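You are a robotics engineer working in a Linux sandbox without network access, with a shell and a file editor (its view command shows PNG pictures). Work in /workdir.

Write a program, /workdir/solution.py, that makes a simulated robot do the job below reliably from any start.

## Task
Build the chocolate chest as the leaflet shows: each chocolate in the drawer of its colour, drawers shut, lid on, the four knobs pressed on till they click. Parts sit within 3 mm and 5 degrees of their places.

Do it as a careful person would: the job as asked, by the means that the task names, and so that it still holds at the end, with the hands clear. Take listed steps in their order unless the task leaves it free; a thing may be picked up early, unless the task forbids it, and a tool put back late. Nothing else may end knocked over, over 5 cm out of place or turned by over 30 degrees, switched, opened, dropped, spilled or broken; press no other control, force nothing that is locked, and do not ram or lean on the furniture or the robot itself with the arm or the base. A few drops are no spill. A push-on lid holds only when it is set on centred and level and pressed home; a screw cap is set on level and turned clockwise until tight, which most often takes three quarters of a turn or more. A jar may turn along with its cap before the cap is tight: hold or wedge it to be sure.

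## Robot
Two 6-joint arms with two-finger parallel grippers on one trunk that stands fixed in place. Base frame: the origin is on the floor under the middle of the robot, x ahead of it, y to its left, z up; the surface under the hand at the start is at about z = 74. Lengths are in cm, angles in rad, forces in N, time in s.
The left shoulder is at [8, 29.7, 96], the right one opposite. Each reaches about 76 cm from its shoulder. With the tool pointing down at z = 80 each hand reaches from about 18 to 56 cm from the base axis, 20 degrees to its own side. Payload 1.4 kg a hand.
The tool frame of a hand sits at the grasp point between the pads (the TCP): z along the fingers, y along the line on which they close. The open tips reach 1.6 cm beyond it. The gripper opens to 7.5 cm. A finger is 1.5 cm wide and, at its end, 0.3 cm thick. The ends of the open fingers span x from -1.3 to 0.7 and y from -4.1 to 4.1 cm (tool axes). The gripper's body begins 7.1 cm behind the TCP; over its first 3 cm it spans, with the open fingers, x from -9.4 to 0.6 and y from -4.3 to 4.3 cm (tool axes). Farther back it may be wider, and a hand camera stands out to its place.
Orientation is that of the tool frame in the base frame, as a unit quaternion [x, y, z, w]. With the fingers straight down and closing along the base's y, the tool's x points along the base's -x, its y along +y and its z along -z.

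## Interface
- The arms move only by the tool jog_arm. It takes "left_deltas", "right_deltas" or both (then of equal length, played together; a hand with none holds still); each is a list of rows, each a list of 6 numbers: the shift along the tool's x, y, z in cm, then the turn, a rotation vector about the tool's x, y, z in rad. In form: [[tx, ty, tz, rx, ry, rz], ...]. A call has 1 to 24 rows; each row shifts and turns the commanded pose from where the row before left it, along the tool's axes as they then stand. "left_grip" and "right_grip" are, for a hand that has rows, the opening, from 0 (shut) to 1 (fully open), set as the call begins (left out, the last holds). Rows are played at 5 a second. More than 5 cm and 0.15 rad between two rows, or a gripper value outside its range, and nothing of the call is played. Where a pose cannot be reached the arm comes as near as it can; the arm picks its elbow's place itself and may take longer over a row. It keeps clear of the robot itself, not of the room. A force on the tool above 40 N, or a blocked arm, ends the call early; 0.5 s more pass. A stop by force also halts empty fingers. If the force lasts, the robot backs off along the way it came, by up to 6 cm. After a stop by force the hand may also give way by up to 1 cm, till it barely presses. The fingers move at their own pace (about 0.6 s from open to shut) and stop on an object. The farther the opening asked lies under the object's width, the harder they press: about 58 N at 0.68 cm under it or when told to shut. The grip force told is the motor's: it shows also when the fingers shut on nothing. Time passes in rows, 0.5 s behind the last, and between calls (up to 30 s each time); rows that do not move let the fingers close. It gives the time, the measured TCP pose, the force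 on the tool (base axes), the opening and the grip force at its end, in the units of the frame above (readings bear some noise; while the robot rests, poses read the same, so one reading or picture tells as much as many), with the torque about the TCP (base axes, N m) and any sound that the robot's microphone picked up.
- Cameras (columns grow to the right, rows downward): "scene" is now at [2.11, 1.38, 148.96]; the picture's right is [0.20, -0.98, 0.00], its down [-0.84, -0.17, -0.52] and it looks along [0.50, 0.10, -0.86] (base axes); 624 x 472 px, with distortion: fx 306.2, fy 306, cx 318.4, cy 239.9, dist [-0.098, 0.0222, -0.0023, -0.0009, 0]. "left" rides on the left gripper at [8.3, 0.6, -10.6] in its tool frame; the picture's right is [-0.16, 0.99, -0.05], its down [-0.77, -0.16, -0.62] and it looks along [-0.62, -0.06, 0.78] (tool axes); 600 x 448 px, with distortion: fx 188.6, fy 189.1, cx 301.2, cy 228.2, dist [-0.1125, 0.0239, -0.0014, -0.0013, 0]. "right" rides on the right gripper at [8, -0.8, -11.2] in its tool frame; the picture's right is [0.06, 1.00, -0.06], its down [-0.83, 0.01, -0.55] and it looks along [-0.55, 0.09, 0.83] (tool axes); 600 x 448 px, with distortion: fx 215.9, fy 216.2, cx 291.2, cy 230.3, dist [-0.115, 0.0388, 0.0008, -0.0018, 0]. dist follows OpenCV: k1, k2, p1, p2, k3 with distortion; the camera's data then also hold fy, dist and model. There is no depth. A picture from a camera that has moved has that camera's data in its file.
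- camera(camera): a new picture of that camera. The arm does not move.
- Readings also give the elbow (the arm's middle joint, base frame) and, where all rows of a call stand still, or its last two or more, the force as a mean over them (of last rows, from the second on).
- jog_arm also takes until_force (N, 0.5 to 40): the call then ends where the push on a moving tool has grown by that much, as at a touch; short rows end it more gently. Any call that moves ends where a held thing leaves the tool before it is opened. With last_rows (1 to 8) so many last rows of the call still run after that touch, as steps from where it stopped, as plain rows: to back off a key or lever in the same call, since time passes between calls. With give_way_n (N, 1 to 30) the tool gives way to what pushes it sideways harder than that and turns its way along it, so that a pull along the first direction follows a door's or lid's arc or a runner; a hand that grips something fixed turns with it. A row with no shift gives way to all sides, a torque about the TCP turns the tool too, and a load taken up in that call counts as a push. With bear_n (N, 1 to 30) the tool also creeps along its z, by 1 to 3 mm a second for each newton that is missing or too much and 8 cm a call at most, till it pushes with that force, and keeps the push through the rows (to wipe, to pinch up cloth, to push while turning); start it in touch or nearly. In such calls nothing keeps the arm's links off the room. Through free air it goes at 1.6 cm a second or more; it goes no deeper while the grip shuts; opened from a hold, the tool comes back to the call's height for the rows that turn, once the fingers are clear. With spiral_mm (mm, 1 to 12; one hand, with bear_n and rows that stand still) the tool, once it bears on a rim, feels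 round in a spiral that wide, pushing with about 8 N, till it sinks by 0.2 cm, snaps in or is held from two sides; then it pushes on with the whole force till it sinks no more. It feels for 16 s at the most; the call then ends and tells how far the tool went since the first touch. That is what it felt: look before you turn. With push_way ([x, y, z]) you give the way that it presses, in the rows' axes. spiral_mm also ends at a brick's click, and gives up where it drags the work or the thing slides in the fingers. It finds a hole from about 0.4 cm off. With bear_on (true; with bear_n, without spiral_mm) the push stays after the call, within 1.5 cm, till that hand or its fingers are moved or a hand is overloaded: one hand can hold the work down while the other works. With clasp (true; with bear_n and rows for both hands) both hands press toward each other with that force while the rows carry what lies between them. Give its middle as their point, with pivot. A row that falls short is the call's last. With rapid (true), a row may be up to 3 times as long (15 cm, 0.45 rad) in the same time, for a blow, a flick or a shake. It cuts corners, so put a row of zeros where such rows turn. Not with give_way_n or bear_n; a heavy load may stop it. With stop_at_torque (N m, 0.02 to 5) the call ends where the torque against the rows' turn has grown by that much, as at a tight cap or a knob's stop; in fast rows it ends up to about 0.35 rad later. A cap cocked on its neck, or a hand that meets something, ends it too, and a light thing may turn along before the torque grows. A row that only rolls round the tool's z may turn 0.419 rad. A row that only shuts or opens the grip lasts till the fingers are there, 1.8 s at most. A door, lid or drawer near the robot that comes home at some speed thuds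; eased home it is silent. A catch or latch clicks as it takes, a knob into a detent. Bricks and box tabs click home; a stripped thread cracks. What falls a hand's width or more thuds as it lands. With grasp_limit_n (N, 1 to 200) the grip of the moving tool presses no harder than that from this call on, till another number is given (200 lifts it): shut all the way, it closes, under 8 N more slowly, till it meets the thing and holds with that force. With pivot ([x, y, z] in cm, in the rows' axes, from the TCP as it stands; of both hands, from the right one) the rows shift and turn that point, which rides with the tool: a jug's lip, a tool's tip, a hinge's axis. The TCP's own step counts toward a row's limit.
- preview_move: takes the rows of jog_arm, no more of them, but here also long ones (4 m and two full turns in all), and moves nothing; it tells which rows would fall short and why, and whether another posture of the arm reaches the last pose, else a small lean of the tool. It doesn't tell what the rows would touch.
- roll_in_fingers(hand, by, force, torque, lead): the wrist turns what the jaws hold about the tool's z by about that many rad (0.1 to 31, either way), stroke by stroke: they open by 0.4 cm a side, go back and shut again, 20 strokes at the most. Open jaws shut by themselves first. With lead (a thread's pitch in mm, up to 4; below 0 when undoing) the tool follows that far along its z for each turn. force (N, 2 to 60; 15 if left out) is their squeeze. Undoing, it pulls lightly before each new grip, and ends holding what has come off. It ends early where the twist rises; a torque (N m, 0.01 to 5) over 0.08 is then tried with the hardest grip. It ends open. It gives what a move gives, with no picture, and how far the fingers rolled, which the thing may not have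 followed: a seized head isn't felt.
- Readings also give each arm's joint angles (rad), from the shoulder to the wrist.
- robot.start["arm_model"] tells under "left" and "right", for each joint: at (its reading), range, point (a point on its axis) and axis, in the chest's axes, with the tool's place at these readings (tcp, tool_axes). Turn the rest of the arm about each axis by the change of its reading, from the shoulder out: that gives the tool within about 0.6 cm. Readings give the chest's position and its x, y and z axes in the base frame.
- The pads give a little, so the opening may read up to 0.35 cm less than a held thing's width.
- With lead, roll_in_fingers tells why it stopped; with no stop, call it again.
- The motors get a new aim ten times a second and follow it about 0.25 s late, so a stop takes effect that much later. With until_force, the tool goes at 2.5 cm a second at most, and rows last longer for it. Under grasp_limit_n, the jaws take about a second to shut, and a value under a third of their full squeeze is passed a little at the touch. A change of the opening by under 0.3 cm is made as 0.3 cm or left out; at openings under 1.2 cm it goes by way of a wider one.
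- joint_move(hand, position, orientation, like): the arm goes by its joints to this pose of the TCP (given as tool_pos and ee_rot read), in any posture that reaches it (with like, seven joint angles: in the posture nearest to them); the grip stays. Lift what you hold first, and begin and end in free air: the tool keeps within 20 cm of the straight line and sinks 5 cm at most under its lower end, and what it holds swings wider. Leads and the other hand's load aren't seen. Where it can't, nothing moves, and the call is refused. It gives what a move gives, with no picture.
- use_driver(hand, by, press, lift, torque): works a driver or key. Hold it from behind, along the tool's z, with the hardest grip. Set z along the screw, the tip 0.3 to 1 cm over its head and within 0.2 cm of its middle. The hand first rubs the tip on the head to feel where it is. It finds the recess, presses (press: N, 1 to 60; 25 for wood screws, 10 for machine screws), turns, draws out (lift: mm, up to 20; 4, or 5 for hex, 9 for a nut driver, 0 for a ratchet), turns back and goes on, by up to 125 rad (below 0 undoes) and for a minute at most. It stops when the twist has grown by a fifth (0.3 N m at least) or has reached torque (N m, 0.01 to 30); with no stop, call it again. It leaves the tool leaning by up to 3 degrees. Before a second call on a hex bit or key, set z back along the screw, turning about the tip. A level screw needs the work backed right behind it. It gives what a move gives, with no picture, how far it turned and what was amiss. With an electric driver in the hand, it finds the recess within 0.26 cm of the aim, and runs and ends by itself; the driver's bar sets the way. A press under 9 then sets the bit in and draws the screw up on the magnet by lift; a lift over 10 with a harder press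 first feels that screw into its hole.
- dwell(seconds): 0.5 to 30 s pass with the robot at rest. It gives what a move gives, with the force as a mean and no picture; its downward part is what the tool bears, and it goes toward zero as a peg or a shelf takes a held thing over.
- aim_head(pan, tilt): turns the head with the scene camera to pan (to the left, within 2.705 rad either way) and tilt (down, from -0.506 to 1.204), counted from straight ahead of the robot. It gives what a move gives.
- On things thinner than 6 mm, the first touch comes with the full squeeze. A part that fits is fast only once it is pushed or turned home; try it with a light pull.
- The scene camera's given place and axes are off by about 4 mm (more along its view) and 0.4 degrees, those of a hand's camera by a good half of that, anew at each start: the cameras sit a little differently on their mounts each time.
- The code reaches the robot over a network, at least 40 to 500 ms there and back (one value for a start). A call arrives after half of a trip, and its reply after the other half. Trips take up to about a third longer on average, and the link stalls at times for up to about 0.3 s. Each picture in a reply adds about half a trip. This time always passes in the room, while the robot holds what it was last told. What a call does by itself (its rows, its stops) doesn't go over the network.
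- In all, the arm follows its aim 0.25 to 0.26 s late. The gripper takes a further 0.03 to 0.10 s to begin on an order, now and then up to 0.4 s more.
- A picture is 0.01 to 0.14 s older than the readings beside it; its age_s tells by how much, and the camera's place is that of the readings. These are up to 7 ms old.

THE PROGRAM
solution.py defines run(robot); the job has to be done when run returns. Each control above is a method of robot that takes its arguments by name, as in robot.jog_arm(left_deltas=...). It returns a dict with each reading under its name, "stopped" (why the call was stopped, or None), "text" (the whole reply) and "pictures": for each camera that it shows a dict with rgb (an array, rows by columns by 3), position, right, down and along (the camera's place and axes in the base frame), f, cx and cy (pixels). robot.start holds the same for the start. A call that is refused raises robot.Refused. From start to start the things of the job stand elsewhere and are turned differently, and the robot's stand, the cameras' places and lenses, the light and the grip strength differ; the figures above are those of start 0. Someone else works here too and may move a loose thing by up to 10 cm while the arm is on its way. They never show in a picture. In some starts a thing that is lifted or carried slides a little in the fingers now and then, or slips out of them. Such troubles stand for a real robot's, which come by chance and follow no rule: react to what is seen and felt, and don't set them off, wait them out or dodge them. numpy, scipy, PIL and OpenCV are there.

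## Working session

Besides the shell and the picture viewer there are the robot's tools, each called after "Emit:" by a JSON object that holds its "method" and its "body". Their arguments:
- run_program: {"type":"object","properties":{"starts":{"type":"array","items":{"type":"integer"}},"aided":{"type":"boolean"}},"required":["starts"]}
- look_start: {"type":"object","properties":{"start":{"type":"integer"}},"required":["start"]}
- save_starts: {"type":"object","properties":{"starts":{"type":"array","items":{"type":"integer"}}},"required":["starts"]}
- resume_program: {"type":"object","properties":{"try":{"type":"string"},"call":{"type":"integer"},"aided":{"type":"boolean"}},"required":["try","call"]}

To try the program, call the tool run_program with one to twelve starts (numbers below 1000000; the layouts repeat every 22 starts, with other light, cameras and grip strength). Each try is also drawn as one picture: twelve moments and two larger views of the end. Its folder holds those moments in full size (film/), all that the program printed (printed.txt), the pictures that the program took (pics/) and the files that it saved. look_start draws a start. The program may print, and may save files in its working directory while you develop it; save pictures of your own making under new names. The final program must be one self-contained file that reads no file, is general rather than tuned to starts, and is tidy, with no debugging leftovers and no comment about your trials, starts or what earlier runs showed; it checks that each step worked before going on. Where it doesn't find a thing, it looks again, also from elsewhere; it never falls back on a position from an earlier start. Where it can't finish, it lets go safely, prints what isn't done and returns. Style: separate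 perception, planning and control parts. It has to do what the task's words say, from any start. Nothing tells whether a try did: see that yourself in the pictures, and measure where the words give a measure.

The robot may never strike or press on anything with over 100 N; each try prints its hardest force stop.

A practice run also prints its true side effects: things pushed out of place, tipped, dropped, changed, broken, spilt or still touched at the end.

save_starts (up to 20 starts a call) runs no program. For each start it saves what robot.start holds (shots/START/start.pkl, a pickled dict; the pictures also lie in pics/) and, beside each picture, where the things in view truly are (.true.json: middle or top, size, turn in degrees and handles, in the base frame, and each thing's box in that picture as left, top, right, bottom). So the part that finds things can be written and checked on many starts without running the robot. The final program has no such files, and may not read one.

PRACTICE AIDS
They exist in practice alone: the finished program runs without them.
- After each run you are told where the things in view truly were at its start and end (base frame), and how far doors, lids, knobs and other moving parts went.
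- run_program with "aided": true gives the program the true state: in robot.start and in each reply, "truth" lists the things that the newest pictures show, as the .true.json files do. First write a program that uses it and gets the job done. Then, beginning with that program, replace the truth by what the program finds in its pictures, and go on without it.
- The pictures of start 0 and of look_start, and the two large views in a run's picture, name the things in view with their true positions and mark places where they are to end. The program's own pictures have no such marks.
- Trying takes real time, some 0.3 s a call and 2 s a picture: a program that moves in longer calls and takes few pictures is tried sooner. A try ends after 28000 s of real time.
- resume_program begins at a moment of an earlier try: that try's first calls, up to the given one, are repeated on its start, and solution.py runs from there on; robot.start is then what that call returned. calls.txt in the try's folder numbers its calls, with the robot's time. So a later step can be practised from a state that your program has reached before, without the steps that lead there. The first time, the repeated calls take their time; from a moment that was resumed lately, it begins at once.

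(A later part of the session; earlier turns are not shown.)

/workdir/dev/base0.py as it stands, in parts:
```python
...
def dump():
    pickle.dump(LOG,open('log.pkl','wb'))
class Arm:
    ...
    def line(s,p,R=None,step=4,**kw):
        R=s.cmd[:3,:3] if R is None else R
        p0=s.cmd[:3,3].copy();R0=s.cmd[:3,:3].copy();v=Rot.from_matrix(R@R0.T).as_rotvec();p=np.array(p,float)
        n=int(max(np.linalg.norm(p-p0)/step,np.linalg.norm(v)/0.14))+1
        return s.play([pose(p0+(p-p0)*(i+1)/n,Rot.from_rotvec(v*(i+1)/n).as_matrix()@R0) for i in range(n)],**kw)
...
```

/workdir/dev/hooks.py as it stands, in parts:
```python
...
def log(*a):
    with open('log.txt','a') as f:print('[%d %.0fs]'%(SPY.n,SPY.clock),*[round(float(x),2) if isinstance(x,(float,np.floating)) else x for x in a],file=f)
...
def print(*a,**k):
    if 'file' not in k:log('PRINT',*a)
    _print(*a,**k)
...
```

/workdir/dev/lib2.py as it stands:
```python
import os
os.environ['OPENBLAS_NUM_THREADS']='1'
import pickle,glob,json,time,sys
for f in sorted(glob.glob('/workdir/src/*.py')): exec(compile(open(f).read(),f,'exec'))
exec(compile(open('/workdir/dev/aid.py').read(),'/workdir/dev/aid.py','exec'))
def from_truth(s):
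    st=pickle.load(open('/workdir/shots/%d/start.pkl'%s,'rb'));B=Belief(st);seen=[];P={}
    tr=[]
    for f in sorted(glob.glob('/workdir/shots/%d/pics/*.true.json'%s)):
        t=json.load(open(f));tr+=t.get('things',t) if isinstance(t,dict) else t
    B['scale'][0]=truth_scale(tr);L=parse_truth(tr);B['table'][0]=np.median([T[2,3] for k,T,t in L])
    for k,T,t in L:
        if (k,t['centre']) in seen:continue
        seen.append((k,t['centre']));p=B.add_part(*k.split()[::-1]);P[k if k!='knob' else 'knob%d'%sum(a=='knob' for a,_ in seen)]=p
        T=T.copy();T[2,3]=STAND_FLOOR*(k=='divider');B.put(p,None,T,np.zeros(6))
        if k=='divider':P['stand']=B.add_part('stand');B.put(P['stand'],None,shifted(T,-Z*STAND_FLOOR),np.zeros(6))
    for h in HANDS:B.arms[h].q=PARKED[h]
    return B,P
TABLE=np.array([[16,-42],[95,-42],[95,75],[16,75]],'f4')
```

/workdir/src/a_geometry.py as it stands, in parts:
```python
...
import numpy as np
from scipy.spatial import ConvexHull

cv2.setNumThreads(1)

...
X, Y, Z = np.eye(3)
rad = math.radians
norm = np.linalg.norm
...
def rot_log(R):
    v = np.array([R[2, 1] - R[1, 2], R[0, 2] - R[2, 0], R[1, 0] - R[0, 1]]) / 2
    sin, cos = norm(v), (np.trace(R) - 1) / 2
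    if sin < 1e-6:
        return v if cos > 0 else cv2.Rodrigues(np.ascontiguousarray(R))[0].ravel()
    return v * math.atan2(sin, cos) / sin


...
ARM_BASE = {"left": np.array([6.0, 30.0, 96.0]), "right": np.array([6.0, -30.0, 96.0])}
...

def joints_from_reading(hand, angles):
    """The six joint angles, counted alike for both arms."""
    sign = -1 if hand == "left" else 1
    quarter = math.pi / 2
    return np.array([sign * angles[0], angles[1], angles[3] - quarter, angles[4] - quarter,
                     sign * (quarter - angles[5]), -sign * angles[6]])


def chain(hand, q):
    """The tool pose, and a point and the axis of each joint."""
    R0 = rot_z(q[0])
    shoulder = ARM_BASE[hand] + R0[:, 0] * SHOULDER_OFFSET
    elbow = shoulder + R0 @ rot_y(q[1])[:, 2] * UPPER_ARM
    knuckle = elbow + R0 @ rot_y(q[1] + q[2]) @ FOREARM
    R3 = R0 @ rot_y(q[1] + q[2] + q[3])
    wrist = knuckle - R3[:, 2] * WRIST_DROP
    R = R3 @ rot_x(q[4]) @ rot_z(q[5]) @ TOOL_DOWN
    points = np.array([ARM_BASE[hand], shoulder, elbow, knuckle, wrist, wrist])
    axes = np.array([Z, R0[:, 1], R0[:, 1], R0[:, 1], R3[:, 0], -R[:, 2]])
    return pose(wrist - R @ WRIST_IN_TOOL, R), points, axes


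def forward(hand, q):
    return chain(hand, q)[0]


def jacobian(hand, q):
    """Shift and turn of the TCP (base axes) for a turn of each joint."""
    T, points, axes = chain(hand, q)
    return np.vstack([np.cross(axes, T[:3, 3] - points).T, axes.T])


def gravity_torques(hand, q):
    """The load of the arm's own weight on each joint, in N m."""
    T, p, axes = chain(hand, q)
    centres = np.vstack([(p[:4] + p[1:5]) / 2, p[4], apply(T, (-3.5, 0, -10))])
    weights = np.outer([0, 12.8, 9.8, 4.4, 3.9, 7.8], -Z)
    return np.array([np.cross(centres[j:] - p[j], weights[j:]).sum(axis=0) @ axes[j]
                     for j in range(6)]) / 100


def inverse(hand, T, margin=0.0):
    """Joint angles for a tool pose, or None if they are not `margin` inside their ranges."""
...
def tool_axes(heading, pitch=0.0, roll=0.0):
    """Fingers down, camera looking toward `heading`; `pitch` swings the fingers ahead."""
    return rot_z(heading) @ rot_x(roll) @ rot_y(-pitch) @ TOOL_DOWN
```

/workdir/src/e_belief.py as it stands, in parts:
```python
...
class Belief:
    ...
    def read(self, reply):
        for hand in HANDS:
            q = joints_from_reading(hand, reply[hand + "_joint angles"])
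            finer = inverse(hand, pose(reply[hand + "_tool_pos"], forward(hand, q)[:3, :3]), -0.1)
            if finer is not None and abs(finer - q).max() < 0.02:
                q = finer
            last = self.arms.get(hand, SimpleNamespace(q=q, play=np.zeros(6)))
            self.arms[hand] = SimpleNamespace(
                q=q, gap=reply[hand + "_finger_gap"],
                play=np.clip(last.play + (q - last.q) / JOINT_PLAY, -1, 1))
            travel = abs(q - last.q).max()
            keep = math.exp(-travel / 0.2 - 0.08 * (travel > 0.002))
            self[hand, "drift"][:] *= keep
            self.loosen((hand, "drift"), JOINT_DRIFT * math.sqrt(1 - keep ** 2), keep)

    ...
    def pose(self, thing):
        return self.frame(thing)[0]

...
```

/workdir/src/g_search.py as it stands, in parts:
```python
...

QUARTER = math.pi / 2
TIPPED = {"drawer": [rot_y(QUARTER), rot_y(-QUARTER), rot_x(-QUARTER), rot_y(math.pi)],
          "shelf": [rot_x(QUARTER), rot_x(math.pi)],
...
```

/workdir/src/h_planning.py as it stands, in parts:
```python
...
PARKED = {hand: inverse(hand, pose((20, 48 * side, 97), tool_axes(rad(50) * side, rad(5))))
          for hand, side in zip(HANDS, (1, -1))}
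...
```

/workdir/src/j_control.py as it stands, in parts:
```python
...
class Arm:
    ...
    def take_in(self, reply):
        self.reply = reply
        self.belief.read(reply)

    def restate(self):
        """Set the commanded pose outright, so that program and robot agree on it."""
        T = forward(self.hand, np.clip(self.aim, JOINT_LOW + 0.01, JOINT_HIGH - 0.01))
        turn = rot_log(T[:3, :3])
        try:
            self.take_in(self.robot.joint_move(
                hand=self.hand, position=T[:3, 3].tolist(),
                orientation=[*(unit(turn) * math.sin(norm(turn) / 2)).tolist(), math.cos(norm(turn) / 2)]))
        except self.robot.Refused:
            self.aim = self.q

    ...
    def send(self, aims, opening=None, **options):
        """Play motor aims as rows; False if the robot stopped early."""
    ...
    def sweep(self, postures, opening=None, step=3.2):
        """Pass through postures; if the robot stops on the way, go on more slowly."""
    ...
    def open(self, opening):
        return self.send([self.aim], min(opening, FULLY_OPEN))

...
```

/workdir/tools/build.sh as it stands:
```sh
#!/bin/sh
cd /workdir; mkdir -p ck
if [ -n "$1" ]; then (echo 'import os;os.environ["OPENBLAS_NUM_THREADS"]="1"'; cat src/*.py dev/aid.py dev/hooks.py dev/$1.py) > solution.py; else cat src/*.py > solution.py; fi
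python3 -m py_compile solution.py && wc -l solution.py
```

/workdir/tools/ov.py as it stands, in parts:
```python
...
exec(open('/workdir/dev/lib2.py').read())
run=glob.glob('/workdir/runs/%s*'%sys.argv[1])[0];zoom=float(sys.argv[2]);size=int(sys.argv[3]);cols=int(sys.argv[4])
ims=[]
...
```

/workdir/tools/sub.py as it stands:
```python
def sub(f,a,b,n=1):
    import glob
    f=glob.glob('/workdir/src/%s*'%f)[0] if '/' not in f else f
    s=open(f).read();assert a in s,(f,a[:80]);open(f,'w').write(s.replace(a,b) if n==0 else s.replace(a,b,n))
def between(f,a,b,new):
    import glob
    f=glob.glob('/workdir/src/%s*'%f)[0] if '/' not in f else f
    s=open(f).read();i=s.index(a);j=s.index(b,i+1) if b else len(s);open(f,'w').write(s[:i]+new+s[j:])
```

```bash
cd /workdir; grep -n -B9 "does not get" runs/021_start21/log.txt | cut -c1-200; grep -A40 "CHECKPOINT home" runs/021_start2/log.txt | cut -c1-200
```

```text
11-[30 60s] look r [ 0.7  0.7 -0.4  0.   0.1  0.3] 3
12-[30 60s] ('green', 'blue', 'purple', 'red') 0.92 74.24
13-[30 60s] PICK carcass right wall [-3.    3.66  7.9 ] 42 0 at [49. 12.] -117
14-[32 66s] look r [-0.3 -2.7 -2.8  0.5  0.1  0. ] 7 | carcass 1 0.87 0.79 0.62 [-0.4  0.3  0.   0.   0.  -0. ]
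15-[36 70s] look r [ 0.3 -0.9 -1.   0.1 -0.  -0. ] 7 | carcass 1 0.81 0.80 0.64 [-0.2  0.1  0.   0.   0.  -0.1]
16-[37 72s]   glide r True left [-0.9  0.1 -1.7 -2.6 -1.5  0.5] aim-q [  3  21 -20  -1   4  -7] way [ 0  1 -1 -1  1 -1] dq [ 16   6 -17  20 -63  -1] q2 -0.57
17-[38 72s]   glide r True left [ 0.6 -2.  -1.1  0.2 -0.4  0.6] aim-q [ 10   5  -7   1 -10  -6] way [ 1  0  0  0 -1 -1] dq [  2   9 -21  20  -1   9] q2 -0.57
18-[39 74s]   glide r True left [ 3.7 -0.3  0.4 -0.8 -0.4  0.2] aim-q [ 3  1  4 -9  4  2] way [ 0  0  1 -1  1  1] dq [  4   7 -29  25 -20  -2] q2 -0.56
19-[40 74s]   glide r True left [-3.  -1.5 -1.4 -0.6 -1.4 -0.1] aim-q [  3   5 -10  -5   9  -1] way [ 0  0 -1 -1  1  0] dq [  6  10 -19  29 -23  -2] q2 -0.57
20:[40 74s] PRINT the hand does not get to the carcass
--
39-[65 100s] look r [-0.1 -0.1 -0.1  0.1  0.2  0.1] 7 | carcass 1 0.95 0.89 0.97 [ 0.1 -0.2  0.   0.   0.   0.3]
40-[66 102s] CHECKPOINT home
41-[66 102s] PICK divider left faces [ 0.  -1.2  2.7] 42 0 at [56. 47.] -4
42-[71 113s] look l [ 1.1 -0.6  0.3  0.1  0.1  0.3] 1 | divider 1 0.95 0.94 0.87 [ 1.   0.7 -0.2  0.3 -0.9  0.1]
43-[73 114s] look l [ 0.1 -0.2  0.1  0.   0.   0. ] 1 | divider 1 1.00 0.95 0.78 [-0.1 -0.1  0.  -0.1  0.2 -0.2]
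44-[74 116s]   glide l True left [-1.   0.5  0.5 -0.4  0.3 -0. ] aim-q [  3  11   3 -12   0  -6] way [ 1  1  0 -1  0 -1] dq [ -6  -7  17 -17   3  -2] q2 -0.57
45-[75 117s]   glide l True left [-1.7 -3.3 -1.4  0.1  0.6 -0.7] aim-q [ 2 -2 13 -3 -6  2] way [ 0  0  0  0 -1  1] dq [ -4 -10  30 -19  12  -9] q2 -0.58
46-[76 118s]   glide l True left [-0.2 -1.  -0.7 -0.1  0.8  0.4] aim-q [ 1 -1 14 -4 10 -4] way [ 0  0  1  0  1 -1] dq [ -3 -11  27 -22  12   6] q2 -0.58
47-[77 119s]   glide l True left [ 1.2  2.3 -0.5 -0.7  0.9  0.7] aim-q [ 0  2  8  0 13  9] way [0 0 1 1 1 1] dq [ -2  -9  21 -33  12   2] q2 -0.57
48:[77 119s] PRINT the hand does not get to the divider
[56 94s] CHECKPOINT home
[56 94s] PICK divider left faces [ 0.  -1.2  2.7] 20 0 at [46. 61.] 13
[60 102s] look l [ 0.2  0.5  0.1 -0.1  0.1  0. ] 2 | divider 1 0.93 0.95 0.97 [-0.1  0.2 -0.2 -0.1  0.8 -0. ]
[62 103s] look l [ 0.   0.  -0.2 -0.   0.   0. ] 2 | divider 1 0.93 0.95 0.94 [ 0.1  0.3 -0.  -0.   0.2  0. ]
[63 105s]   glide l True left [ 2.8  0.1  6.1 -1.3 -1.9  0.6] aim-q [-1 21 -4  3 11 10] way [ 0  1  0 -1  1  1] dq [ 12 -23  14  -4 -43  -9] q2 -0.42
[64 106s]   glide l True left [ 2.5  2.1  5.  -1.8 -1.9  0.6] aim-q [ -1 -25   3   6   8   9] way [ 0 -1  0  1  1  1] dq [ 12 -21  17 -17 -47 -11] q2 -0.42
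[65 107s]   glide l True left [ 1.6  1.6  2.2 -1.7 -2.   0.5] aim-q [  1 -24   0  -2  -4   1] way [ 0 -1  0  0 -1  0] dq [ 14 -14  17 -20 -45 -12] q2 -0.42
[66 108s]   glide l True left [-1.5 -1.7 -2.7 -0.8 -2.3  0.2] aim-q [ -1 -14  -2   1  -4   2] way [ 0 -1  0 -1 -1  0] dq [ 15  -2  15 -13 -45 -13] q2 -0.42
[66 108s] PRINT the hand does not get to the divider
[66 108s] PICK divider left faces [0.  0.  2.7] 30 0 at [46. 61.] 13
[68 109s] look l [-0.3 -0.2  0.2  0.1  0.  -0.1] 2 | divider 1 0.88 0.97 0.91 [ 0.1  0.  -0.1 -0.   0.  -0. ]
[70 111s] look l [ 0.2  0.1  0.  -0.  -0.   0.1] 2 | divider 1 0.91 0.94 0.99 [ 0.   0.1 -0.  -0.   0.1 -0. ]
[71 112s]   glide l True left [ 4.9  4.1  4.  -2.2 -2.2  0.8] aim-q [-1 17 -4 -7 12  1] way [ 0  1  0 -1  1  0] dq [ 16 -24  12 -22 -54 -18] q2 -0.32
[72 114s]   glide l True left [ 1.5  1.5  1.9 -1.7 -2.8  0.5] aim-q [  0 -23   0  -7   8   3] way [ 0 -1  0 -1  1  0] dq [ 17 -15  13 -15 -60 -17] q2 -0.32
[73 114s]   glide l True left [-0.9 -1.  -2.  -1.  -2.8 -0.3] aim-q [ -1 -14  -3   4  -3  11] way [ 0 -1  0  0 -1  1] dq [ 17  -4   9 -12 -56 -26] q2 -0.32
[74 115s]   glide l True left [ 0.8 -0.2 -0.1 -0.5 -0.6 -0.4] aim-q [  7   3  -3   4 -11  -9] way [ 1  0  0  0 -1 -1] dq [  2  -4   6  -9 -13 -14] q2 -0.31
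[75 117s] gap 0.26 of 0.26 10.7 force [ 0.49 -0.09  0.57]
[76 119s]   glide l True left [ 0.7 -0.1  0.4  0.1  0.2 -0.1] aim-q [  0 -18  -9   9  -5  -1] way [ 0 -1 -1  1 -1  0] dq [-3  1 -1  1  5 -1] q2 -0.34
[77 119s] look l [0. 0. 0. 0. 0. 0.] 0 | divider unseen
[81 127s] look l [ 1.  -0.8  0.6 -0.  -0.   0.3] 3 | divider unseen | carcass 1 0.58 0.95 0.87 [0.2 0.  0.  0.  0.  0.1]
[83 132s] look r [ 0.2 -0.9 -0.6  0.  -0.   0.1] 7 | divider 1 0.94 0.96 0.87 [ 0.   0.2 -0.   0.2 -0.  -0. ] | carcass 1 0.46 0.87 0.36 [-4.6 -2.5  0.   0.   0.  -3.5]
[85 139s]   glide l True left [ 6.  -1.9  1.1 -1.   0.7  0.3] aim-q [ -2  24 -27  12  -3  -4] way [ 0  1 -1  1 -1 -1] dq [ 12   2 -18   3 -22  -4] q2 0.00
[86 140s]   glide l True left [ 1.9 -0.5 -0.9 -1.5  0.   0.2] aim-q [  1 -17  -1 -18   5   1] way [ 0 -1  0 -1  1  0] dq [ 14   9 -14   7 -32  -6] q2 -0.00
[87 141s]   glide l True left [ 1.  -0.6 -1.8 -1.5 -0.3  0.2] aim-q [  0   6  -9 -14  -8   2] way [ 0  0  0 -1 -1  0] dq [ 14  12 -18  13 -30  -6] q2 0.00
[88 142s]   glide l True left [ 2.7 -1.3  1.6 -1.2 -0.3  0.4] aim-q [ -2  20  -9 -10  -3   4] way [ 0  1  0 -1 -1  0] dq [ 12   5 -23  23 -24  -4] q2 0.01
[89 142s] look l [-0.3  0.3  0.1 -0.1  0.1 -0.1] 2 | divider unseen | carcass 0 0.26 0.88 0.90 [-0. -0.  0.  0.  0.  0.]
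[89 142s] PRINT the chest is not where it was
```

```bash
cd /workdir && grep -v glide runs/021_start2/log.txt | head -30 | cut -c1-170; python3 tools/ov.py 021_start2 1.3 330 3 55 83 89
```

```text
[6 8s] SURVEY missing []
[9 16s] look l [-11.8   2.5  -2.6   0.1   3.8  -3.4] 7
[11 19s] look l [-0.   0.3  0.9 -0.3  0.1 -0.8] 5
[13 24s] look l [-0.6  0.3  1.3 -0.1  0.3  0.1] 5
[15 29s] look l [ 0.4 -0.  -1.2  0.1 -0.1  0.3] 5
[17 32s] look l [-0.7 -0.  -0.4  0.   0.3 -0. ] 4
[21 42s] look r [12.4  1.3 -3.6  0.1 -4.5  4.6] 5
[23 45s] look r [ 0.6  1.3 -1.5  0.3 -0.2  0.6] 7
[25 48s] look r [0.4 0.5 0.  0.  0.  0.1] 5
[27 52s] look r [ 0.1 -1.   0.3  0.1  0.  -0.2] 4
[29 55s] look r [ 0.3  0.1  0.6 -0.2  0.  -0. ] 2
[29 55s] ('blue', 'green', 'purple', 'red') 0.93 73.8
[29 55s] PICK lid left round [0.   0.   2.15] 0 0 at [41.  4.] 4
[34 69s] look l [ 0.7 -0.4  0.6 -0.1 -0.  -0.1] 5 | lid 0 0.26 0.29 0.96 [-0.  -0.1  0.   0.   0.  -0. ]
[34 69s] PRINT the lid is not where it was
[34 69s] PICK carcass left wall [6.31 1.   7.9 ] 42 0 at [49. 29.] -82
[36 72s] look l [ 0.1 -0.4 -0.3  0.1 -0.  -0. ] 5 | carcass 1 0.84 0.99 1.00 [ 0. -0.  0.  0.  0. -0.]
[40 75s] look l [ 0.2 -0.2  0.3  0.   0.   0.1] 4 | carcass 1 0.87 0.99 0.99 [ 0.  0.  0.  0.  0. -0.]
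[43 79s] gap 0.23 of 0.3 60.1 force [ 0.68 -0.11  0.82]
[45 81s] look l [-0.   0.  -0.2  0.1  0.1 -0.1] 4 | carcass 1 0.93 0.96 1.00 [ 0.5  0.7  0.3  0.4 -0.3  0.2]
[45 81s] SETDOWN carcass [42. -2.] -132
[47 84s] look l [ 0.  0.  0. -0.  0.  0.] 1 | carcass 1 0.89 0.97 1.00 [ 0.   0.2 -0.1 -0.  -0.1  0. ]
[55 93s] look l [-1.1 -2.  -0.6  0.4 -0.3  0.7] 2 | carcass 1 0.54 0.95 0.99 [-0.9 -0.1  0.   0.   0.   1. ]
[56 94s] CHECKPOINT home
[56 94s] PICK divider left faces [ 0.  -1.2  2.7] 20 0 at [46. 61.] 13
[60 102s] look l [ 0.2  0.5  0.1 -0.1  0.1  0. ] 2 | divider 1 0.93 0.95 0.97 [-0.1  0.2 -0.2 -0.1  0.8 -0. ]
[62 103s] look l [ 0.   0.  -0.2 -0.   0.   0. ] 2 | divider 1 0.93 0.95 0.94 [ 0.1  0.3 -0.  -0.   0.2  0. ]
[66 108s] PRINT the hand does not get to the divider
[66 108s] PICK divider left faces [0.  0.  2.7] 30 0 at [46. 61.] 13
[68 109s] look l [-0.3 -0.2  0.2  0.1  0.  -0.1] 2 | divider 1 0.88 0.97 0.91 [ 0.1  0.  -0.1 -0.   0.  -0. ]Traceback (most recent call last):
  File "/workdir/tools/ov.py", line 8, in <module>
    d=pickle.load(open(run+'/ov/%03d.pkl'%c,'rb'));cam,gain,told,mat,gap,items=d[:6]
                  ~~~~^^^^^^^^^^^^^^^^^^^^^^^^^^^
FileNotFoundError: [Errno 2] No such file or directory: '/workdir/runs/021_start21/ov/083.pkl'
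```

View /tmp/ov.png

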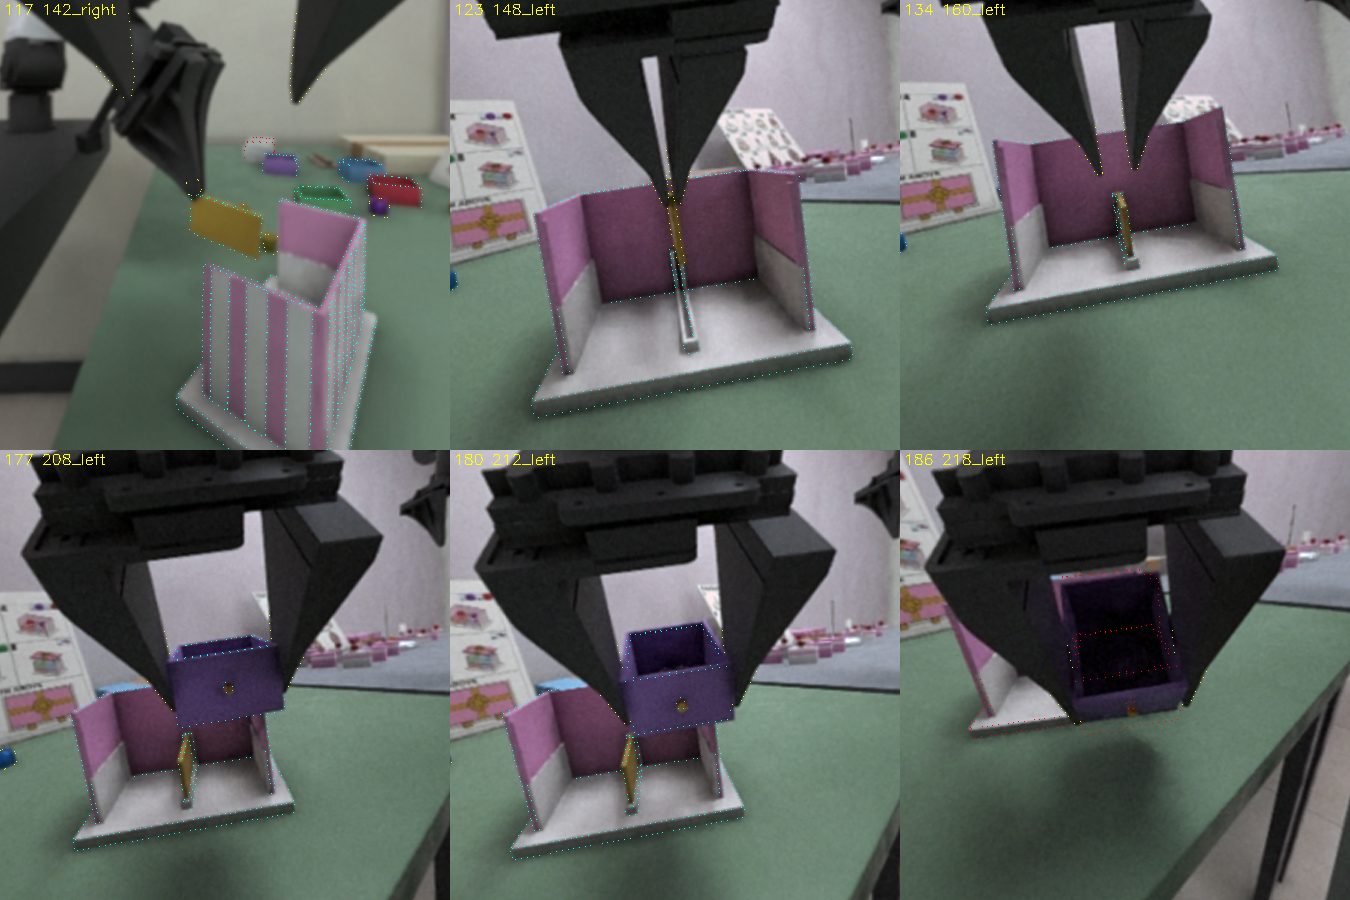

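```bash
cd /workdir && sed -i "s#run=glob.glob('/workdir/runs/%s\*'%sys.argv\[1\])\[0\]#run=sorted(glob.glob('/workdir/runs/%s*'%sys.argv[1]))[0]#" tools/ov.py && cat > dev/x7.py <<'E'
def experiment(job,name):
    a=job.arms['left'];job.arms['right'].sweep([PARKED['right']]);D=[]
    for k,(r,p) in enumerate(((40,42),(52,25))):
        q0=inverse('left',pose(ARM_BASE['left']*(1,1,0)+(r,0,88),tool_axes(0,rad(p))))
        a.sweep([q0])
        for v in [*range(0,60,3),*range(60,-60,-3),*range(-60,30,3)]:
            a.send([q0+v/1000]*2);D.append((k,a.aim-q0,a.q-q0,joints_from_reading('left',a.reply['left_joint angles'])-q0,a.reply['clock']))
    pickle.dump(D,open('d.pkl','wb'))
E
tools/build.sh x7
```

```text
2371 solution.py
```

Emit:
{"method": "run_program", "body": {"starts": [2], "aided": true}}

```text
start 2: the program ran to its end; ended at 182 s after 185 calls; force stops 0; side effects: none; picture: runs/022_start2/film.png
truly, at the start (base frame, cm): chest carcass middle [49.2, 29.1, 77.5], turned -82.0 degrees; gold divider middle [45.5, 61.9, 75.5], turned 13.0 degrees; white shelf insert middle [20.1, 56.0, 75.1], turned 124.0 degrees; gold bow lid middle [40.7, 4.4, 74.8], turned -176.0 degrees; blue paper drawer middle [60.0, 43.4, 74.8], turned -105.0 degrees; blue foil chocolate middle [61.0, 27.8, 74.3], turned -60.0 degrees; green paper drawer middle [40.9, 38.6, 74.8], turned 116.0 degrees; green foil chocolate middle [53.7, -16.6, 74.3], turned 156.0 degrees; purple paper drawer middle [54.7, 51.8, 74.8], turned -101.0 degrees; purple foil chocolate middle [55.0, -1.6, 74.3], turned 27.0 degrees; red paper drawer middle [34.5, 46.2, 74.8], turned 58.0 degrees; red foil chocolate middle [57.3, 13.8, 74.3], turned 149.0 degrees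; gold drawer knob middle [40.1, 31.7, 74.1], turned -40.0 degrees; gold drawer knob middle [62.0, -0.7, 74.1], turned 135.0 degrees; gold drawer knob middle [58.3, 33.5, 74.1], turned 172.0 degrees; gold drawer knob middle [54.3, -11.4, 74.1], turned 109.0 degrees
truly, at the end (base frame, cm): chest carcass middle [49.2, 29.1, 77.5], turned -82.0 degrees; gold divider middle [45.5, 61.9, 75.5], turned 13.0 degrees; white shelf insert middle [20.1, 56.0, 75.1], turned 124.0 degrees; gold bow lid middle [40.7, 4.4, 74.8], turned -176.0 degrees; blue paper drawer middle [60.0, 43.4, 74.8], turned -105.0 degrees; blue foil chocolate middle [61.0, 27.8, 74.3], turned -60.0 degrees; green paper drawer middle [40.9, 38.6, 74.8], turned 116.0 degrees; green foil chocolate middle [53.7, -16.6, 74.3], turned 156.0 degrees; purple paper drawer middle [54.7, 51.8, 74.8], turned -101.0 degrees; purple foil chocolate middle [55.0, -1.6, 74.3], turned 27.0 degrees; red paper drawer middle [34.5, 46.2, 74.8], turned 58.0 degrees; red foil chocolate middle [57.3, 13.8, 74.3], turned 149.0 degrees; gold drawer knob middle [40.1, 31.7, 74.1], turned -40.0 degrees; gold drawer knob middle [62.0, -0.7, 74.1], turned 135.0 degrees; gold drawer knob middle [54.3, -11.4, 74.1], turned 109.0 degrees; leaflet middle [77.6, 34.9, 86.8], turned -81.0 degrees
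cpu 0 calls 185
```

```bash
cd /workdir && python3 -c "import matplotlib" ; cat > /tmp/p.py <<'E'
import pickle,numpy as np,cv2,glob
D=pickle.load(open(sorted(glob.glob('/workdir/runs/*/d.pkl'))[-1],'rb'))
im=np.full((600,1500,3),255,'u1')
for k in range(2):
  d=[x for x in D if x[0]==k];A=np.array([x[1] for x in d])*1000;Q=np.array([x[2] for x in d])*1000
  for j in range(6):
    o=np.array([j*250+125,k*300+150])
    for g in range(-30,31,10):cv2.line(im,(o[0]-120,o[1]-g*4),(o[0]+120,o[1]-g*4),(200,200,200) if g else (0,0,0))
    P=(o+np.c_[Q[:,j]*2,-(A-Q)[:,j]*4]).astype('i4');cv2.polylines(im,[P],False,(255,0,0))
    for p in P:cv2.circle(im,tuple(map(int,p)),2,(0,0,255),-1)
cv2.imwrite('/tmp/p.png',im)
E
python3 /tmp/p.py
```

```text
Traceback (most recent call last):
  File "<string>", line 1, in <module>
    import matplotlib
ModuleNotFoundError: No module named 'matplotlib'
```

View /tmp/p.png

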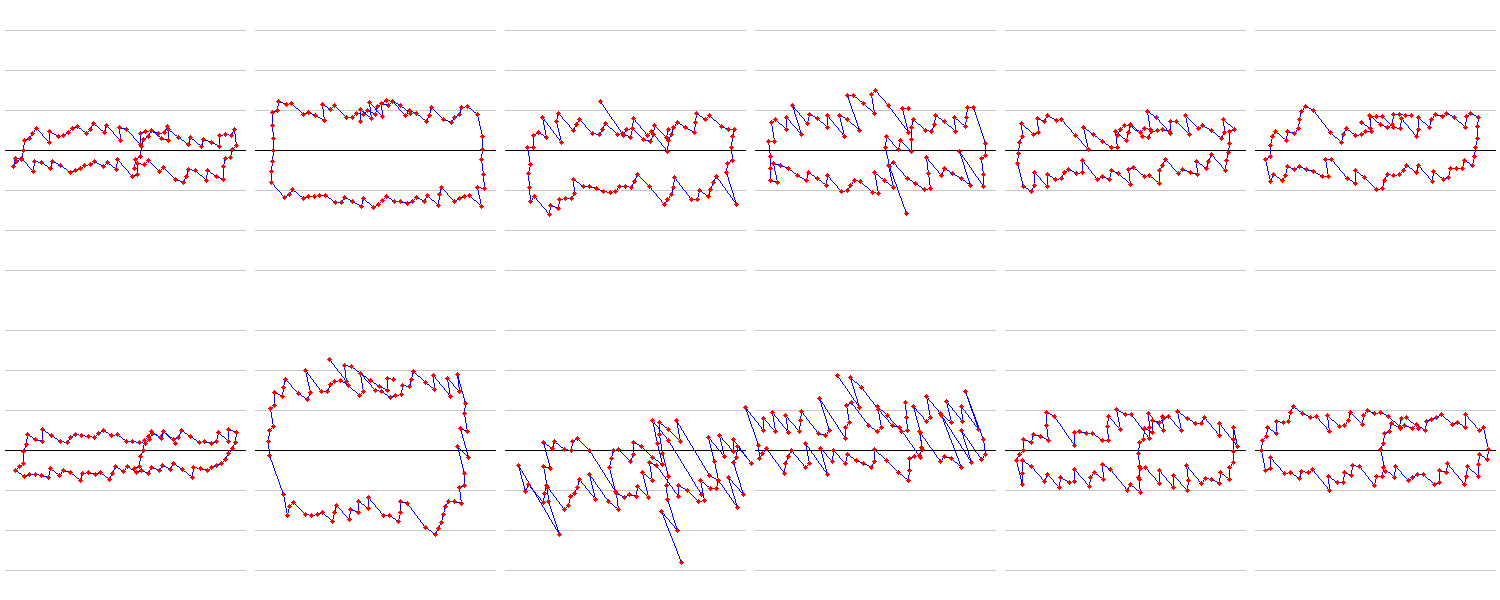

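```bash
cd /workdir && cat > /tmp/p.py <<'E'
exec(open('/workdir/dev/lib2.py').read())
D=pickle.load(open(sorted(glob.glob('/workdir/runs/*/d.pkl'))[-1],'rb'))
np.set_printoptions(precision=1)
for k,(r,p) in enumerate(((40,42),(52,25))):
  q0=inverse('left',pose(ARM_BASE['left']*(1,1,0)+(r,0,88),tool_axes(0,rad(p))))
  d=[x for x in D if x[0]==k][32:60]
  E=np.array([x[1]-x[2] for x in d]);E-=E.mean(0);J=jacobian('left',q0)
  W=E@J.T*[10,10,10,1000,1000,1000]
  print(q0,(E*1000).std(0),W.std(0));print(np.corrcoef(E.T));print(np.corrcoef(W.T))
  if k:
    for x,w in zip(d,W):print((x[1]-x[2])*1000,(x[3]-x[2])*1000,w)
E
python3 /tmp/p.py
```

```text
[ 0.   0.1  0.7 -1.5 -0.   0. ] [1.5 1.2 2.3 2.4 1.8 1.8] [0.6 0.5 0.6 1.6 2.3 2. ]
[[ 1.  -0.  -0.4  0.1 -0.6 -0.1]
 [-0.   1.  -0.6  0.5 -0.1 -0. ]
 [-0.4 -0.6  1.  -0.7  0.6 -0.1]
 [ 0.1  0.5 -0.7  1.  -0.4 -0.2]
 [-0.6 -0.1  0.6 -0.4  1.   0.3]
 [-0.1 -0.  -0.1 -0.2  0.3  1. ]]
[[ 1.   0.2  0.9 -0.6 -0.7  0.2]
 [ 0.2  1.   0.3 -0.1 -0.3  0.5]
 [ 0.9  0.3  1.  -0.5 -0.8  0.2]
 [-0.6 -0.1 -0.5  1.   0.3 -0.3]
 [-0.7 -0.3 -0.8  0.3  1.  -0.3]
 [ 0.2  0.5  0.2 -0.3 -0.3  1. ]]
[ 0.   0.8 -0.4 -0.8 -0.   0. ] [1.  2.2 3.  2.3 2.1 1.7] [0.7 0.4 1.1 1.6 3.6 1.8]
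[[ 1.  -0.2  0.1 -0.  -0.7 -0.4]
 [-0.2  1.  -0.5  0.8  0.2  0.1]
 [ 0.1 -0.5  1.  -0.5  0.1 -0.2]
 [-0.   0.8 -0.5  1.  -0.1  0. ]
 [-0.7  0.2  0.1 -0.1  1.   0.6]
 [-0.4  0.1 -0.2  0.   0.6  1. ]]
[[ 1.  -0.2  0.8 -0.2 -0.9  0.1]
 [-0.2  1.  -0.1 -0.   0.1  0.2]
 [ 0.8 -0.1  1.  -0.3 -1.  -0. ]
 [-0.2 -0.  -0.3  1.   0.2  0.3]
 [-0.9  0.1 -1.   0.2  1.  -0. ]
 [ 0.1  0.2 -0.   0.3 -0.   1. ]]
[ -4.9 -12.9 -12.9   0.1  -7.6  -8. ] [ 1.1 -1.2  2.4 -1.3 -0.4 -1. ] [-0.1  0.3 -0.7  0.1  2.7 -1.3]
[ -3.3 -14.2 -10.2  -1.3 -10.1  -8.7] [-0.3  0.5 -0.9  0.4  0.1  0.3] [-0.4  0.7 -0.8 -1.9  2.7 -1.4]
[ -4.8 -16.   -9.   -1.7  -6.3  -6.1] [ 0.2 -1.4  3.4 -2.  -0.1 -0.1] [-0.5  0.5 -0.3  0.5  1.7  1. ]
[ -3.8 -18.1 -11.5  -2.1  -9.3  -6.2] [ 0.2 -0.4 -0.2  0.6 -0.1 -0.2] [ 0.5  0.5  1.6 -2.2 -3.3  0.8]
[ -5.1 -19.7  -3.8  -5.2  -5.2  -6.9] [-0.1 -1.1  0.6  0.4  0.   0.1] [-0.7  0.6  0.2  1.8 -0.3  0.6]
[ -4.4 -21.2  -3.   -7.5  -8.4  -7.6] [ 0.6  0.5  0.3 -0.8 -0.2 -0.6] [-0.3  0.4  0.8 -0.8 -3.3 -0.7]
[ -5.8 -19.4  -7.7  -5.7  -4.3  -4.2] [ 0.2  0.3 -2.3  2.  -0.1 -0.2] [ 0.4  0.2  1.2  1.5 -4.3  2.7]
[ -5.1 -13.5  -5.7  -2.6  -4.6  -6.8] [ 0.9 -1.8  3.7 -1.9 -0.4 -0.8] [-1.4  0.6 -2.5  2.4  6.7  0.9]
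[ -5.7 -12.9 -11.9   0.1  -6.9  -4.4] [-0.7  0.8 -0.5 -0.2  0.3  0.6] [-0.4 -0.2 -1.  -0.8  3.7  1.5]
[ -4.2 -15.7  -9.1  -3.  -10.5  -6.7] [ 0.8  1.  -0.7 -0.3 -0.3 -0.7] [-0.2  0.1 -0.3 -3.1  0.7 -0.6]
[ -5.3 -17.8 -11.5  -4.4  -8.5  -6.7] [ 0.7 -0.1 -0.2  0.3 -0.3 -0.7] [ 1.  -0.1  1.6 -1.3 -5.3 -0.8]
[ -4.  -16.5 -11.   -3.3 -10.   -8.8] [ 2.  -0.8  3.4 -2.6 -0.8 -1.8] [ 0.5  0.4  0.7 -1.8 -2.3 -2.1]
[ -6.  -16.3 -11.8  -2.7  -4.8  -4.1] [-1.   0.4 -1.4  1.   0.4  0.9] [ 0.5  0.   0.8  1.  -2.3  2.4]
[ -7.4 -11.8 -10.8  -1.1  -3.6  -3.8] [-1.4 -1.1  2.5 -1.4  0.6  1.2] [-0.5 -0.5 -1.8  1.9  4.7  1.8]
[ -5.5 -14.5 -14.8  -3.4  -7.4  -6.4] [ 0.5 -0.8  1.6 -0.7 -0.2 -0.4] [ 1.3 -0.1  0.9 -0.4 -4.3 -0.4]
[ -6.2 -12.8 -12.8  -0.1  -5.6  -5.7] [ 0.8 -1.1  1.5 -0.4 -0.4 -0.7] [-0.1 -0.2 -0.8  1.   2.7  0.4]
[ -5.6 -15.7  -6.2  -2.8  -6.8  -8.2] [ 1.4  1.  -0.8 -0.1 -0.6 -1.2] [-1.   0.  -1.3  0.9  3.7 -1.9]
[ -6.  -14.9 -12.3   0.4  -9.2  -8. ] [ 0.   0.8 -3.9  3.1 -0.  -0. ] [-0.2 -0.5  0.  -1.4  1.7 -3. ]
[ -7.5 -17.4  -7.4  -6.   -5.   -6.5] [-0.5 -1.7  4.  -2.3  0.2  0.5] [ 0.2 -0.7  0.2  1.9 -2.3 -1.4]
[ -5.7 -13.8  -9.4   1.5  -7.8 -10.1] [ 1.3 -1.1  2.9 -1.8 -0.6 -1.1] [-1.3 -0.1 -1.4  0.8  6.7 -4.1]
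[ -5.1 -15.7 -10.8  -3.3  -8.1  -4.9] [-0.1 -1.   4.6 -3.6  0.1  0.1] [ 0.3 -0.1  0.2 -1.7 -1.3  1.1]
[ -6.5 -17.9 -11.6  -4.3  -7.   -5.6] [-0.5 -0.2  1.8 -1.6  0.2  0.4] [ 1.  -0.5  1.6 -0.3 -5.3 -0.4]
[ -4.7 -15.7 -13.9  -0.1  -9.4  -5.3] [ 0.3 -1.   0.5  0.6 -0.2 -0.3] [ 0.4 -0.   1.  -2.6 -1.3  0.7]
[ -7.  -16.2 -15.   -1.5  -6.2  -7. ] [ 0.   0.5 -2.6  2.1 -0.  -0. ] [ 1.1 -0.6  1.7  0.9 -4.3 -1.9]
[ -6.5 -16.5  -8.9  -3.3  -8.   -5.6] [-0.5 -0.8  3.4 -2.7  0.2  0.4] [-0.1 -0.7  0.  -1.2 -0.3 -0.8]
[ -6.  -16.2 -10.8  -5.8  -4.2  -6. ] [-0.  -0.5  2.6 -2.1  0.   0. ] [ 1.   0.2  0.6  2.3 -4.3  0.9]
[ -6.2 -13.1 -13.    0.3  -2.5  -2. ] [-1.2 -0.4  1.3 -1.   0.7  1. ] [-0.1  0.2 -0.6  2.1  2.6  5. ]
[ -6.5 -14.2  -8.7  -0.9  -5.9  -4.6] [-0.5  1.5 -3.4  1.8  0.3  0.4] [-0.9 -0.4 -1.3  0.2  4.7  0.9]
```

```bash
cd /workdir && cat > dev/x7.py <<'E'
def experiment(job,name):
    a=job.arms['left'];job.arms['right'].sweep([PARKED['right']]);D=[]
    q0=inverse('left',pose(ARM_BASE['left']*(1,1,0)+(50,0,88),tool_axes(0,rad(30))))
    a.sweep([q0]);q0=joints_from_reading('left',a.reply['left_joint angles'])
    def rec(k):
        r=a.reply;D.append((k,a.aim-q0,a.q-q0,joints_from_reading('left',r['left_joint angles'])-q0,r['clock'],r['left_tool_pos'],r['left_ee_rot'],q0,r['right_tool_pos'],r['right_joint angles']))
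    for v in range(14):a.send([q0+np.eye(6)[5]*0.05*(v%2)]*2);rec(0)
    for j in (0,1,2,3,4):
        for v in [*range(0,50,2)]:
            a.send([q0+np.eye(6)[j]*v/1000]*2);rec(10+j)
        a.send([q0]*2)
    pickle.dump(D,open('d.pkl','wb'))
E
tools/build.sh x7
```

```text
2375 solution.py
```

Emit:
{"method": "run_program", "body": {"starts": [2], "aided": true}}

```text
start 2: the program ran to its end; ended at 145 s after 148 calls; force stops 0; side effects: none; picture: runs/023_start2/film.png
truly, at the start (base frame, cm): chest carcass middle [49.2, 29.1, 77.5], turned -82.0 degrees; gold divider middle [45.5, 61.9, 75.5], turned 13.0 degrees; white shelf insert middle [20.1, 56.0, 75.1], turned 124.0 degrees; gold bow lid middle [40.7, 4.4, 74.8], turned -176.0 degrees; blue paper drawer middle [60.0, 43.4, 74.8], turned -105.0 degrees; blue foil chocolate middle [61.0, 27.8, 74.3], turned -60.0 degrees; green paper drawer middle [40.9, 38.6, 74.8], turned 116.0 degrees; green foil chocolate middle [53.7, -16.6, 74.3], turned 156.0 degrees; purple paper drawer middle [54.7, 51.8, 74.8], turned -101.0 degrees; purple foil chocolate middle [55.0, -1.6, 74.3], turned 27.0 degrees; red paper drawer middle [34.5, 46.2, 74.8], turned 58.0 degrees; red foil chocolate middle [57.3, 13.8, 74.3], turned 149.0 degrees; gold drawer knob middle [40.1, 31.7, 74.1], turned -40.0 degrees; gold drawer knob middle [62.0, -0.7, 74.1], turned 135.0 degrees; gold drawer knob middle [58.3, 33.5, 74.1], turned 172.0 degrees; gold drawer knob middle [54.3, -11.4, 74.1], turned 109.0 degrees
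truly, at the end (base frame, cm): chest carcass middle [49.2, 29.1, 77.5], turned -82.0 degrees; gold divider middle [45.5, 61.9, 75.5], turned 13.0 degrees; white shelf insert middle [20.1, 56.0, 75.1], turned 124.0 degrees; gold bow lid middle [40.7, 4.4, 74.8], turned -176.0 degrees; blue paper drawer middle [60.0, 43.4, 74.8], turned -105.0 degrees; blue foil chocolate middle [61.0, 27.8, 74.3], turned -60.0 degrees; green paper drawer middle [40.9, 38.6, 74.8], turned 116.0 degrees; green foil chocolate middle [53.7, -16.6, 74.3], turned 156.0 degrees; purple paper drawer middle [54.7, 51.8, 74.8], turned -101.0 degrees; purple foil chocolate middle [55.0, -1.6, 74.3], turned 27.0 degrees; red paper drawer middle [34.5, 46.2, 74.8], turned 58.0 degrees; red foil chocolate middle [57.3, 13.8, 74.3], turned 149.0 degrees; gold drawer knob middle [40.1, 31.7, 74.1], turned -40.0 degrees; gold drawer knob middle [62.0, -0.7, 74.1], turned 135.0 degrees; gold drawer knob middle [54.3, -11.4, 74.1], turned 109.0 degrees; leaflet middle [77.6, 34.9, 86.8], turned -81.0 degrees
cpu 0 calls 148
```

```bash
cd /workdir && cat > /tmp/p.py <<'E'
exec(open('/workdir/dev/lib2.py').read())
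D=pickle.load(open(sorted(glob.glob('/workdir/runs/*/d.pkl'))[-1],'rb'))
np.set_printoptions(precision=2)
for x in D:
  if x[0]==0:print((x[3]*1000).round().astype(int),x[5],(np.array(x[5])-forward('left',x[3]+x[7])[:3,3])*10,x[8])
for j in range(5):
  d=[x for x in D if x[0]==10+j]
  print(j,np.array([x[3][j]*1000 for x in d]).round().astype(int));print(' ',np.array([x[2][j]*1000 for x in d]).round().astype(int))
print(np.std([(np.array(x[5])-forward('left',x[3]+x[7])[:3,3])*10 for x in D],axis=0))
E
python3 /tmp/p.py
```

```text
[ 2  0  0  2 -2 -2] [55.75, 30.24, 88.42] [ 0.02  0.32 -0.29] [20.0, -48.06, 96.99]
[ 2  0  0  2 -2 47] [55.76, 30.01, 88.43] [ 0.07  0.18 -0.21] [20.0, -48.06, 96.99]
[2 0 0 2 0 5] [55.74, 30.18, 88.42] [-0.08 -0.3  -0.29] [20.0, -48.06, 96.99]
[ 2  0  0  2  0 45] [55.76, 30.03, 88.42] [ 0.08 -0.04 -0.31] [20.0, -48.06, 96.99]
[2 0 0 2 0 6] [55.75, 30.19, 88.44] [ 0.02 -0.16 -0.09] [20.0, -48.06, 96.99]
[ 2  0  0  2  0 43] [55.75, 30.0, 88.44] [-0.02 -0.43 -0.11] [20.0, -48.06, 96.99]
[0 0 0 2 0 8] [55.71, 30.13, 88.46] [-0.39  0.33  0.11] [20.0, -48.06, 96.99]
[ 2  0  0  2 -2 41] [55.75, 30.05, 88.43] [-0.02  0.32 -0.21] [20.0, -48.06, 96.99]
[2 0 0 2 0 8] [55.74, 30.17, 88.43] [-0.08 -0.27 -0.19] [20.0, -48.06, 96.99]
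[ 2  0  0  2  0 45] [55.75, 30.05, 88.42] [-0.02  0.16 -0.31] [20.0, -48.06, 96.99]
[0 0 0 2 0 6] [55.74, 30.17, 88.41] [-0.09  0.64 -0.39] [20.0, -48.06, 96.99]
[ 2  0  0  2  0 45] [55.75, 30.03, 88.41] [-0.02 -0.04 -0.41] [20.0, -48.06, 96.99]
[2 0 0 2 2 6] [55.74, 30.21, 88.42] [-0.08 -0.29 -0.28] [20.0, -48.06, 96.99]
[ 0  0  0  2  2 45] [55.75, 30.01, 88.42] [-0.02  0.42 -0.3 ] [20.0, -48.06, 96.99]
0 [ 4  4  4  6  6  6  7  9 11 13 16 16 18 21 23 25 28 30 32 34 35 39 41 42 42]
  [ 4  4  4  5  6  7  7  9 11 13 15 17 18 22 23 23 27 29 32 33 36 38 40 42 43]
1 [ 0  0  0  0  0  2  2  2  2  9  9  9  9 11 13 16 16 16 23 27 25 25 27 34 37]
  [ 0  1  1  0 -1  2  2  1  1 10 10 10 10 11 14 17 17 16 23 27 25 23 25 35 38]
2 [ 0  0  0  0  2  2  3  7  7 14 14 16 23 23 24 23 23 24 24 30 35 40 40 40 40]
  [-3 -3  2 -1 -1  0  5  7  7 14 11 15 21 20 23 23 24 22 26 27 32 40 42 43 42]
3 [ 7  7  7  7  7  7  7  7 19 19 19 19 19 19 28 28 28 28 28 37 37 37 37 37 40]
  [ 6  6  6  6  6  6  6  6 16 16 17 17 20 20 26 30 29 29 30 35 39 39 38 38 41]
4 [ 4  4  4  4  5  5  5  9  9  9 16 16 18 18 19 19 19 28 28 28 31 31 35 33 33]
  [ 4  4  4  3  5  5  5  9  9  9 16 16 18 18 19 19 19 28 28 28 31 31 35 33 33]
[0.23 0.3  0.34]
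```

```bash
cd /workdir && cat > /tmp/e.py <<'E'
exec(open('/workdir/tools/sub.py').read())
between('e_','            q = joints_from_reading(hand, reply[hand','            last = self.arms.get','''            q = read_joints(hand, reply)
''')
between('a_','def joints_from_reading','def chain','')
sub('a_','def gravity_torques','''def read_joints(hand, reply):
    """The six joint angles, counted alike for both arms and refined by the finer tool reading."""
    sign, angles = -1 if hand == "left" else 1, reply[hand + "_joint angles"]
    q = np.array([sign * angles[0], angles[1], angles[3] - QUARTER, angles[4] - QUARTER,
                  sign * (QUARTER - angles[5]), -sign * angles[6]])
    T, told = forward(hand, q), Rotation.from_quat(reply[hand + "_ee_rot"]).as_matrix()
    weights = np.array([0.05] * 3 + [0.8] * 3)
    error = np.r_[reply[hand + "_tool_pos"] - T[:3, 3], rot_log(told @ T[:3, :3].T)] * weights
    J = jacobian(hand, q) * weights[:, None]
    return q + np.linalg.solve(J.T @ J + np.eye(6), J.T @ error)


def gravity_torques''')
sub('a_','from scipy.spatial import ConvexHull\n','from scipy.spatial import ConvexHull\nfrom scipy.spatial.transform import Rotation\n')
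sub('a_','rad = math.radians','QUARTER = math.pi / 2\nrad = math.radians')
sub('g_','QUARTER = math.pi / 2\n','')
between('j_','        turn = rot_log(T[:3, :3])','        except self.robot','''        try:
            self.take_in(self.robot.joint_move(
                hand=self.hand, position=T[:3, 3].tolist(),
                orientation=Rotation.from_matrix(T[:3, :3]).as_quat().tolist()))
''')
E
python3 /tmp/e.py; cat > dev/x7.py <<'E'
def experiment(job,name):
    a=job.arms['left'];job.arms['right'].sweep([PARKED['right']]);rng=np.random.default_rng(0)
    L=np.array([4,14,7,6,7,6])/1000;s=np.array([1,1,-1,1,1,1])
    S={'step12':[-s*(L+0.012)]*2+[s*L]*2,'step25':[-s*(L+0.025)]*2+[s*L]*2,
       'ramp':[-s*(L+0.025)]*2+[s*(L-k) for k in (0.018,0.012,0.006,0,0)],
       'stepneg':[s*(L+0.012)]*2+[-s*L]*2,
       'dith1':[s*L*k*(-1)**i for i,k in enumerate([2.2,2,1.8,1.6,1.45,1.3,1.15,1,0.85,0.7,0.5,0])],
       'dith2':[s*L*k*(-1)**i for i,k in enumerate([1.8,1.45,1.2,1,0.8,0]) for _ in range(2)]}
    for r,p in ((40,42),(52,25)):
      q0=inverse('left',pose(ARM_BASE['left']*(1,1,0)+(r,0,88),tool_axes(0,rad(p))));a.sweep([q0]);J=jacobian('left',q0)
      for n,w in S.items():
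        E=[]
        for i in range(13):
            t=q0+rng.normal(size=6)*0.003;a.send([t+x for x in w]);E.append(a.q-t)
        E=np.array(E[1:])*1000
        log(n,E.mean(0).round(1),E.std(0).round(1),((E@J.T)[:,:3]/100).std(0).round(2))
E
tools/build.sh x7
```

```text
2380 solution.py
```

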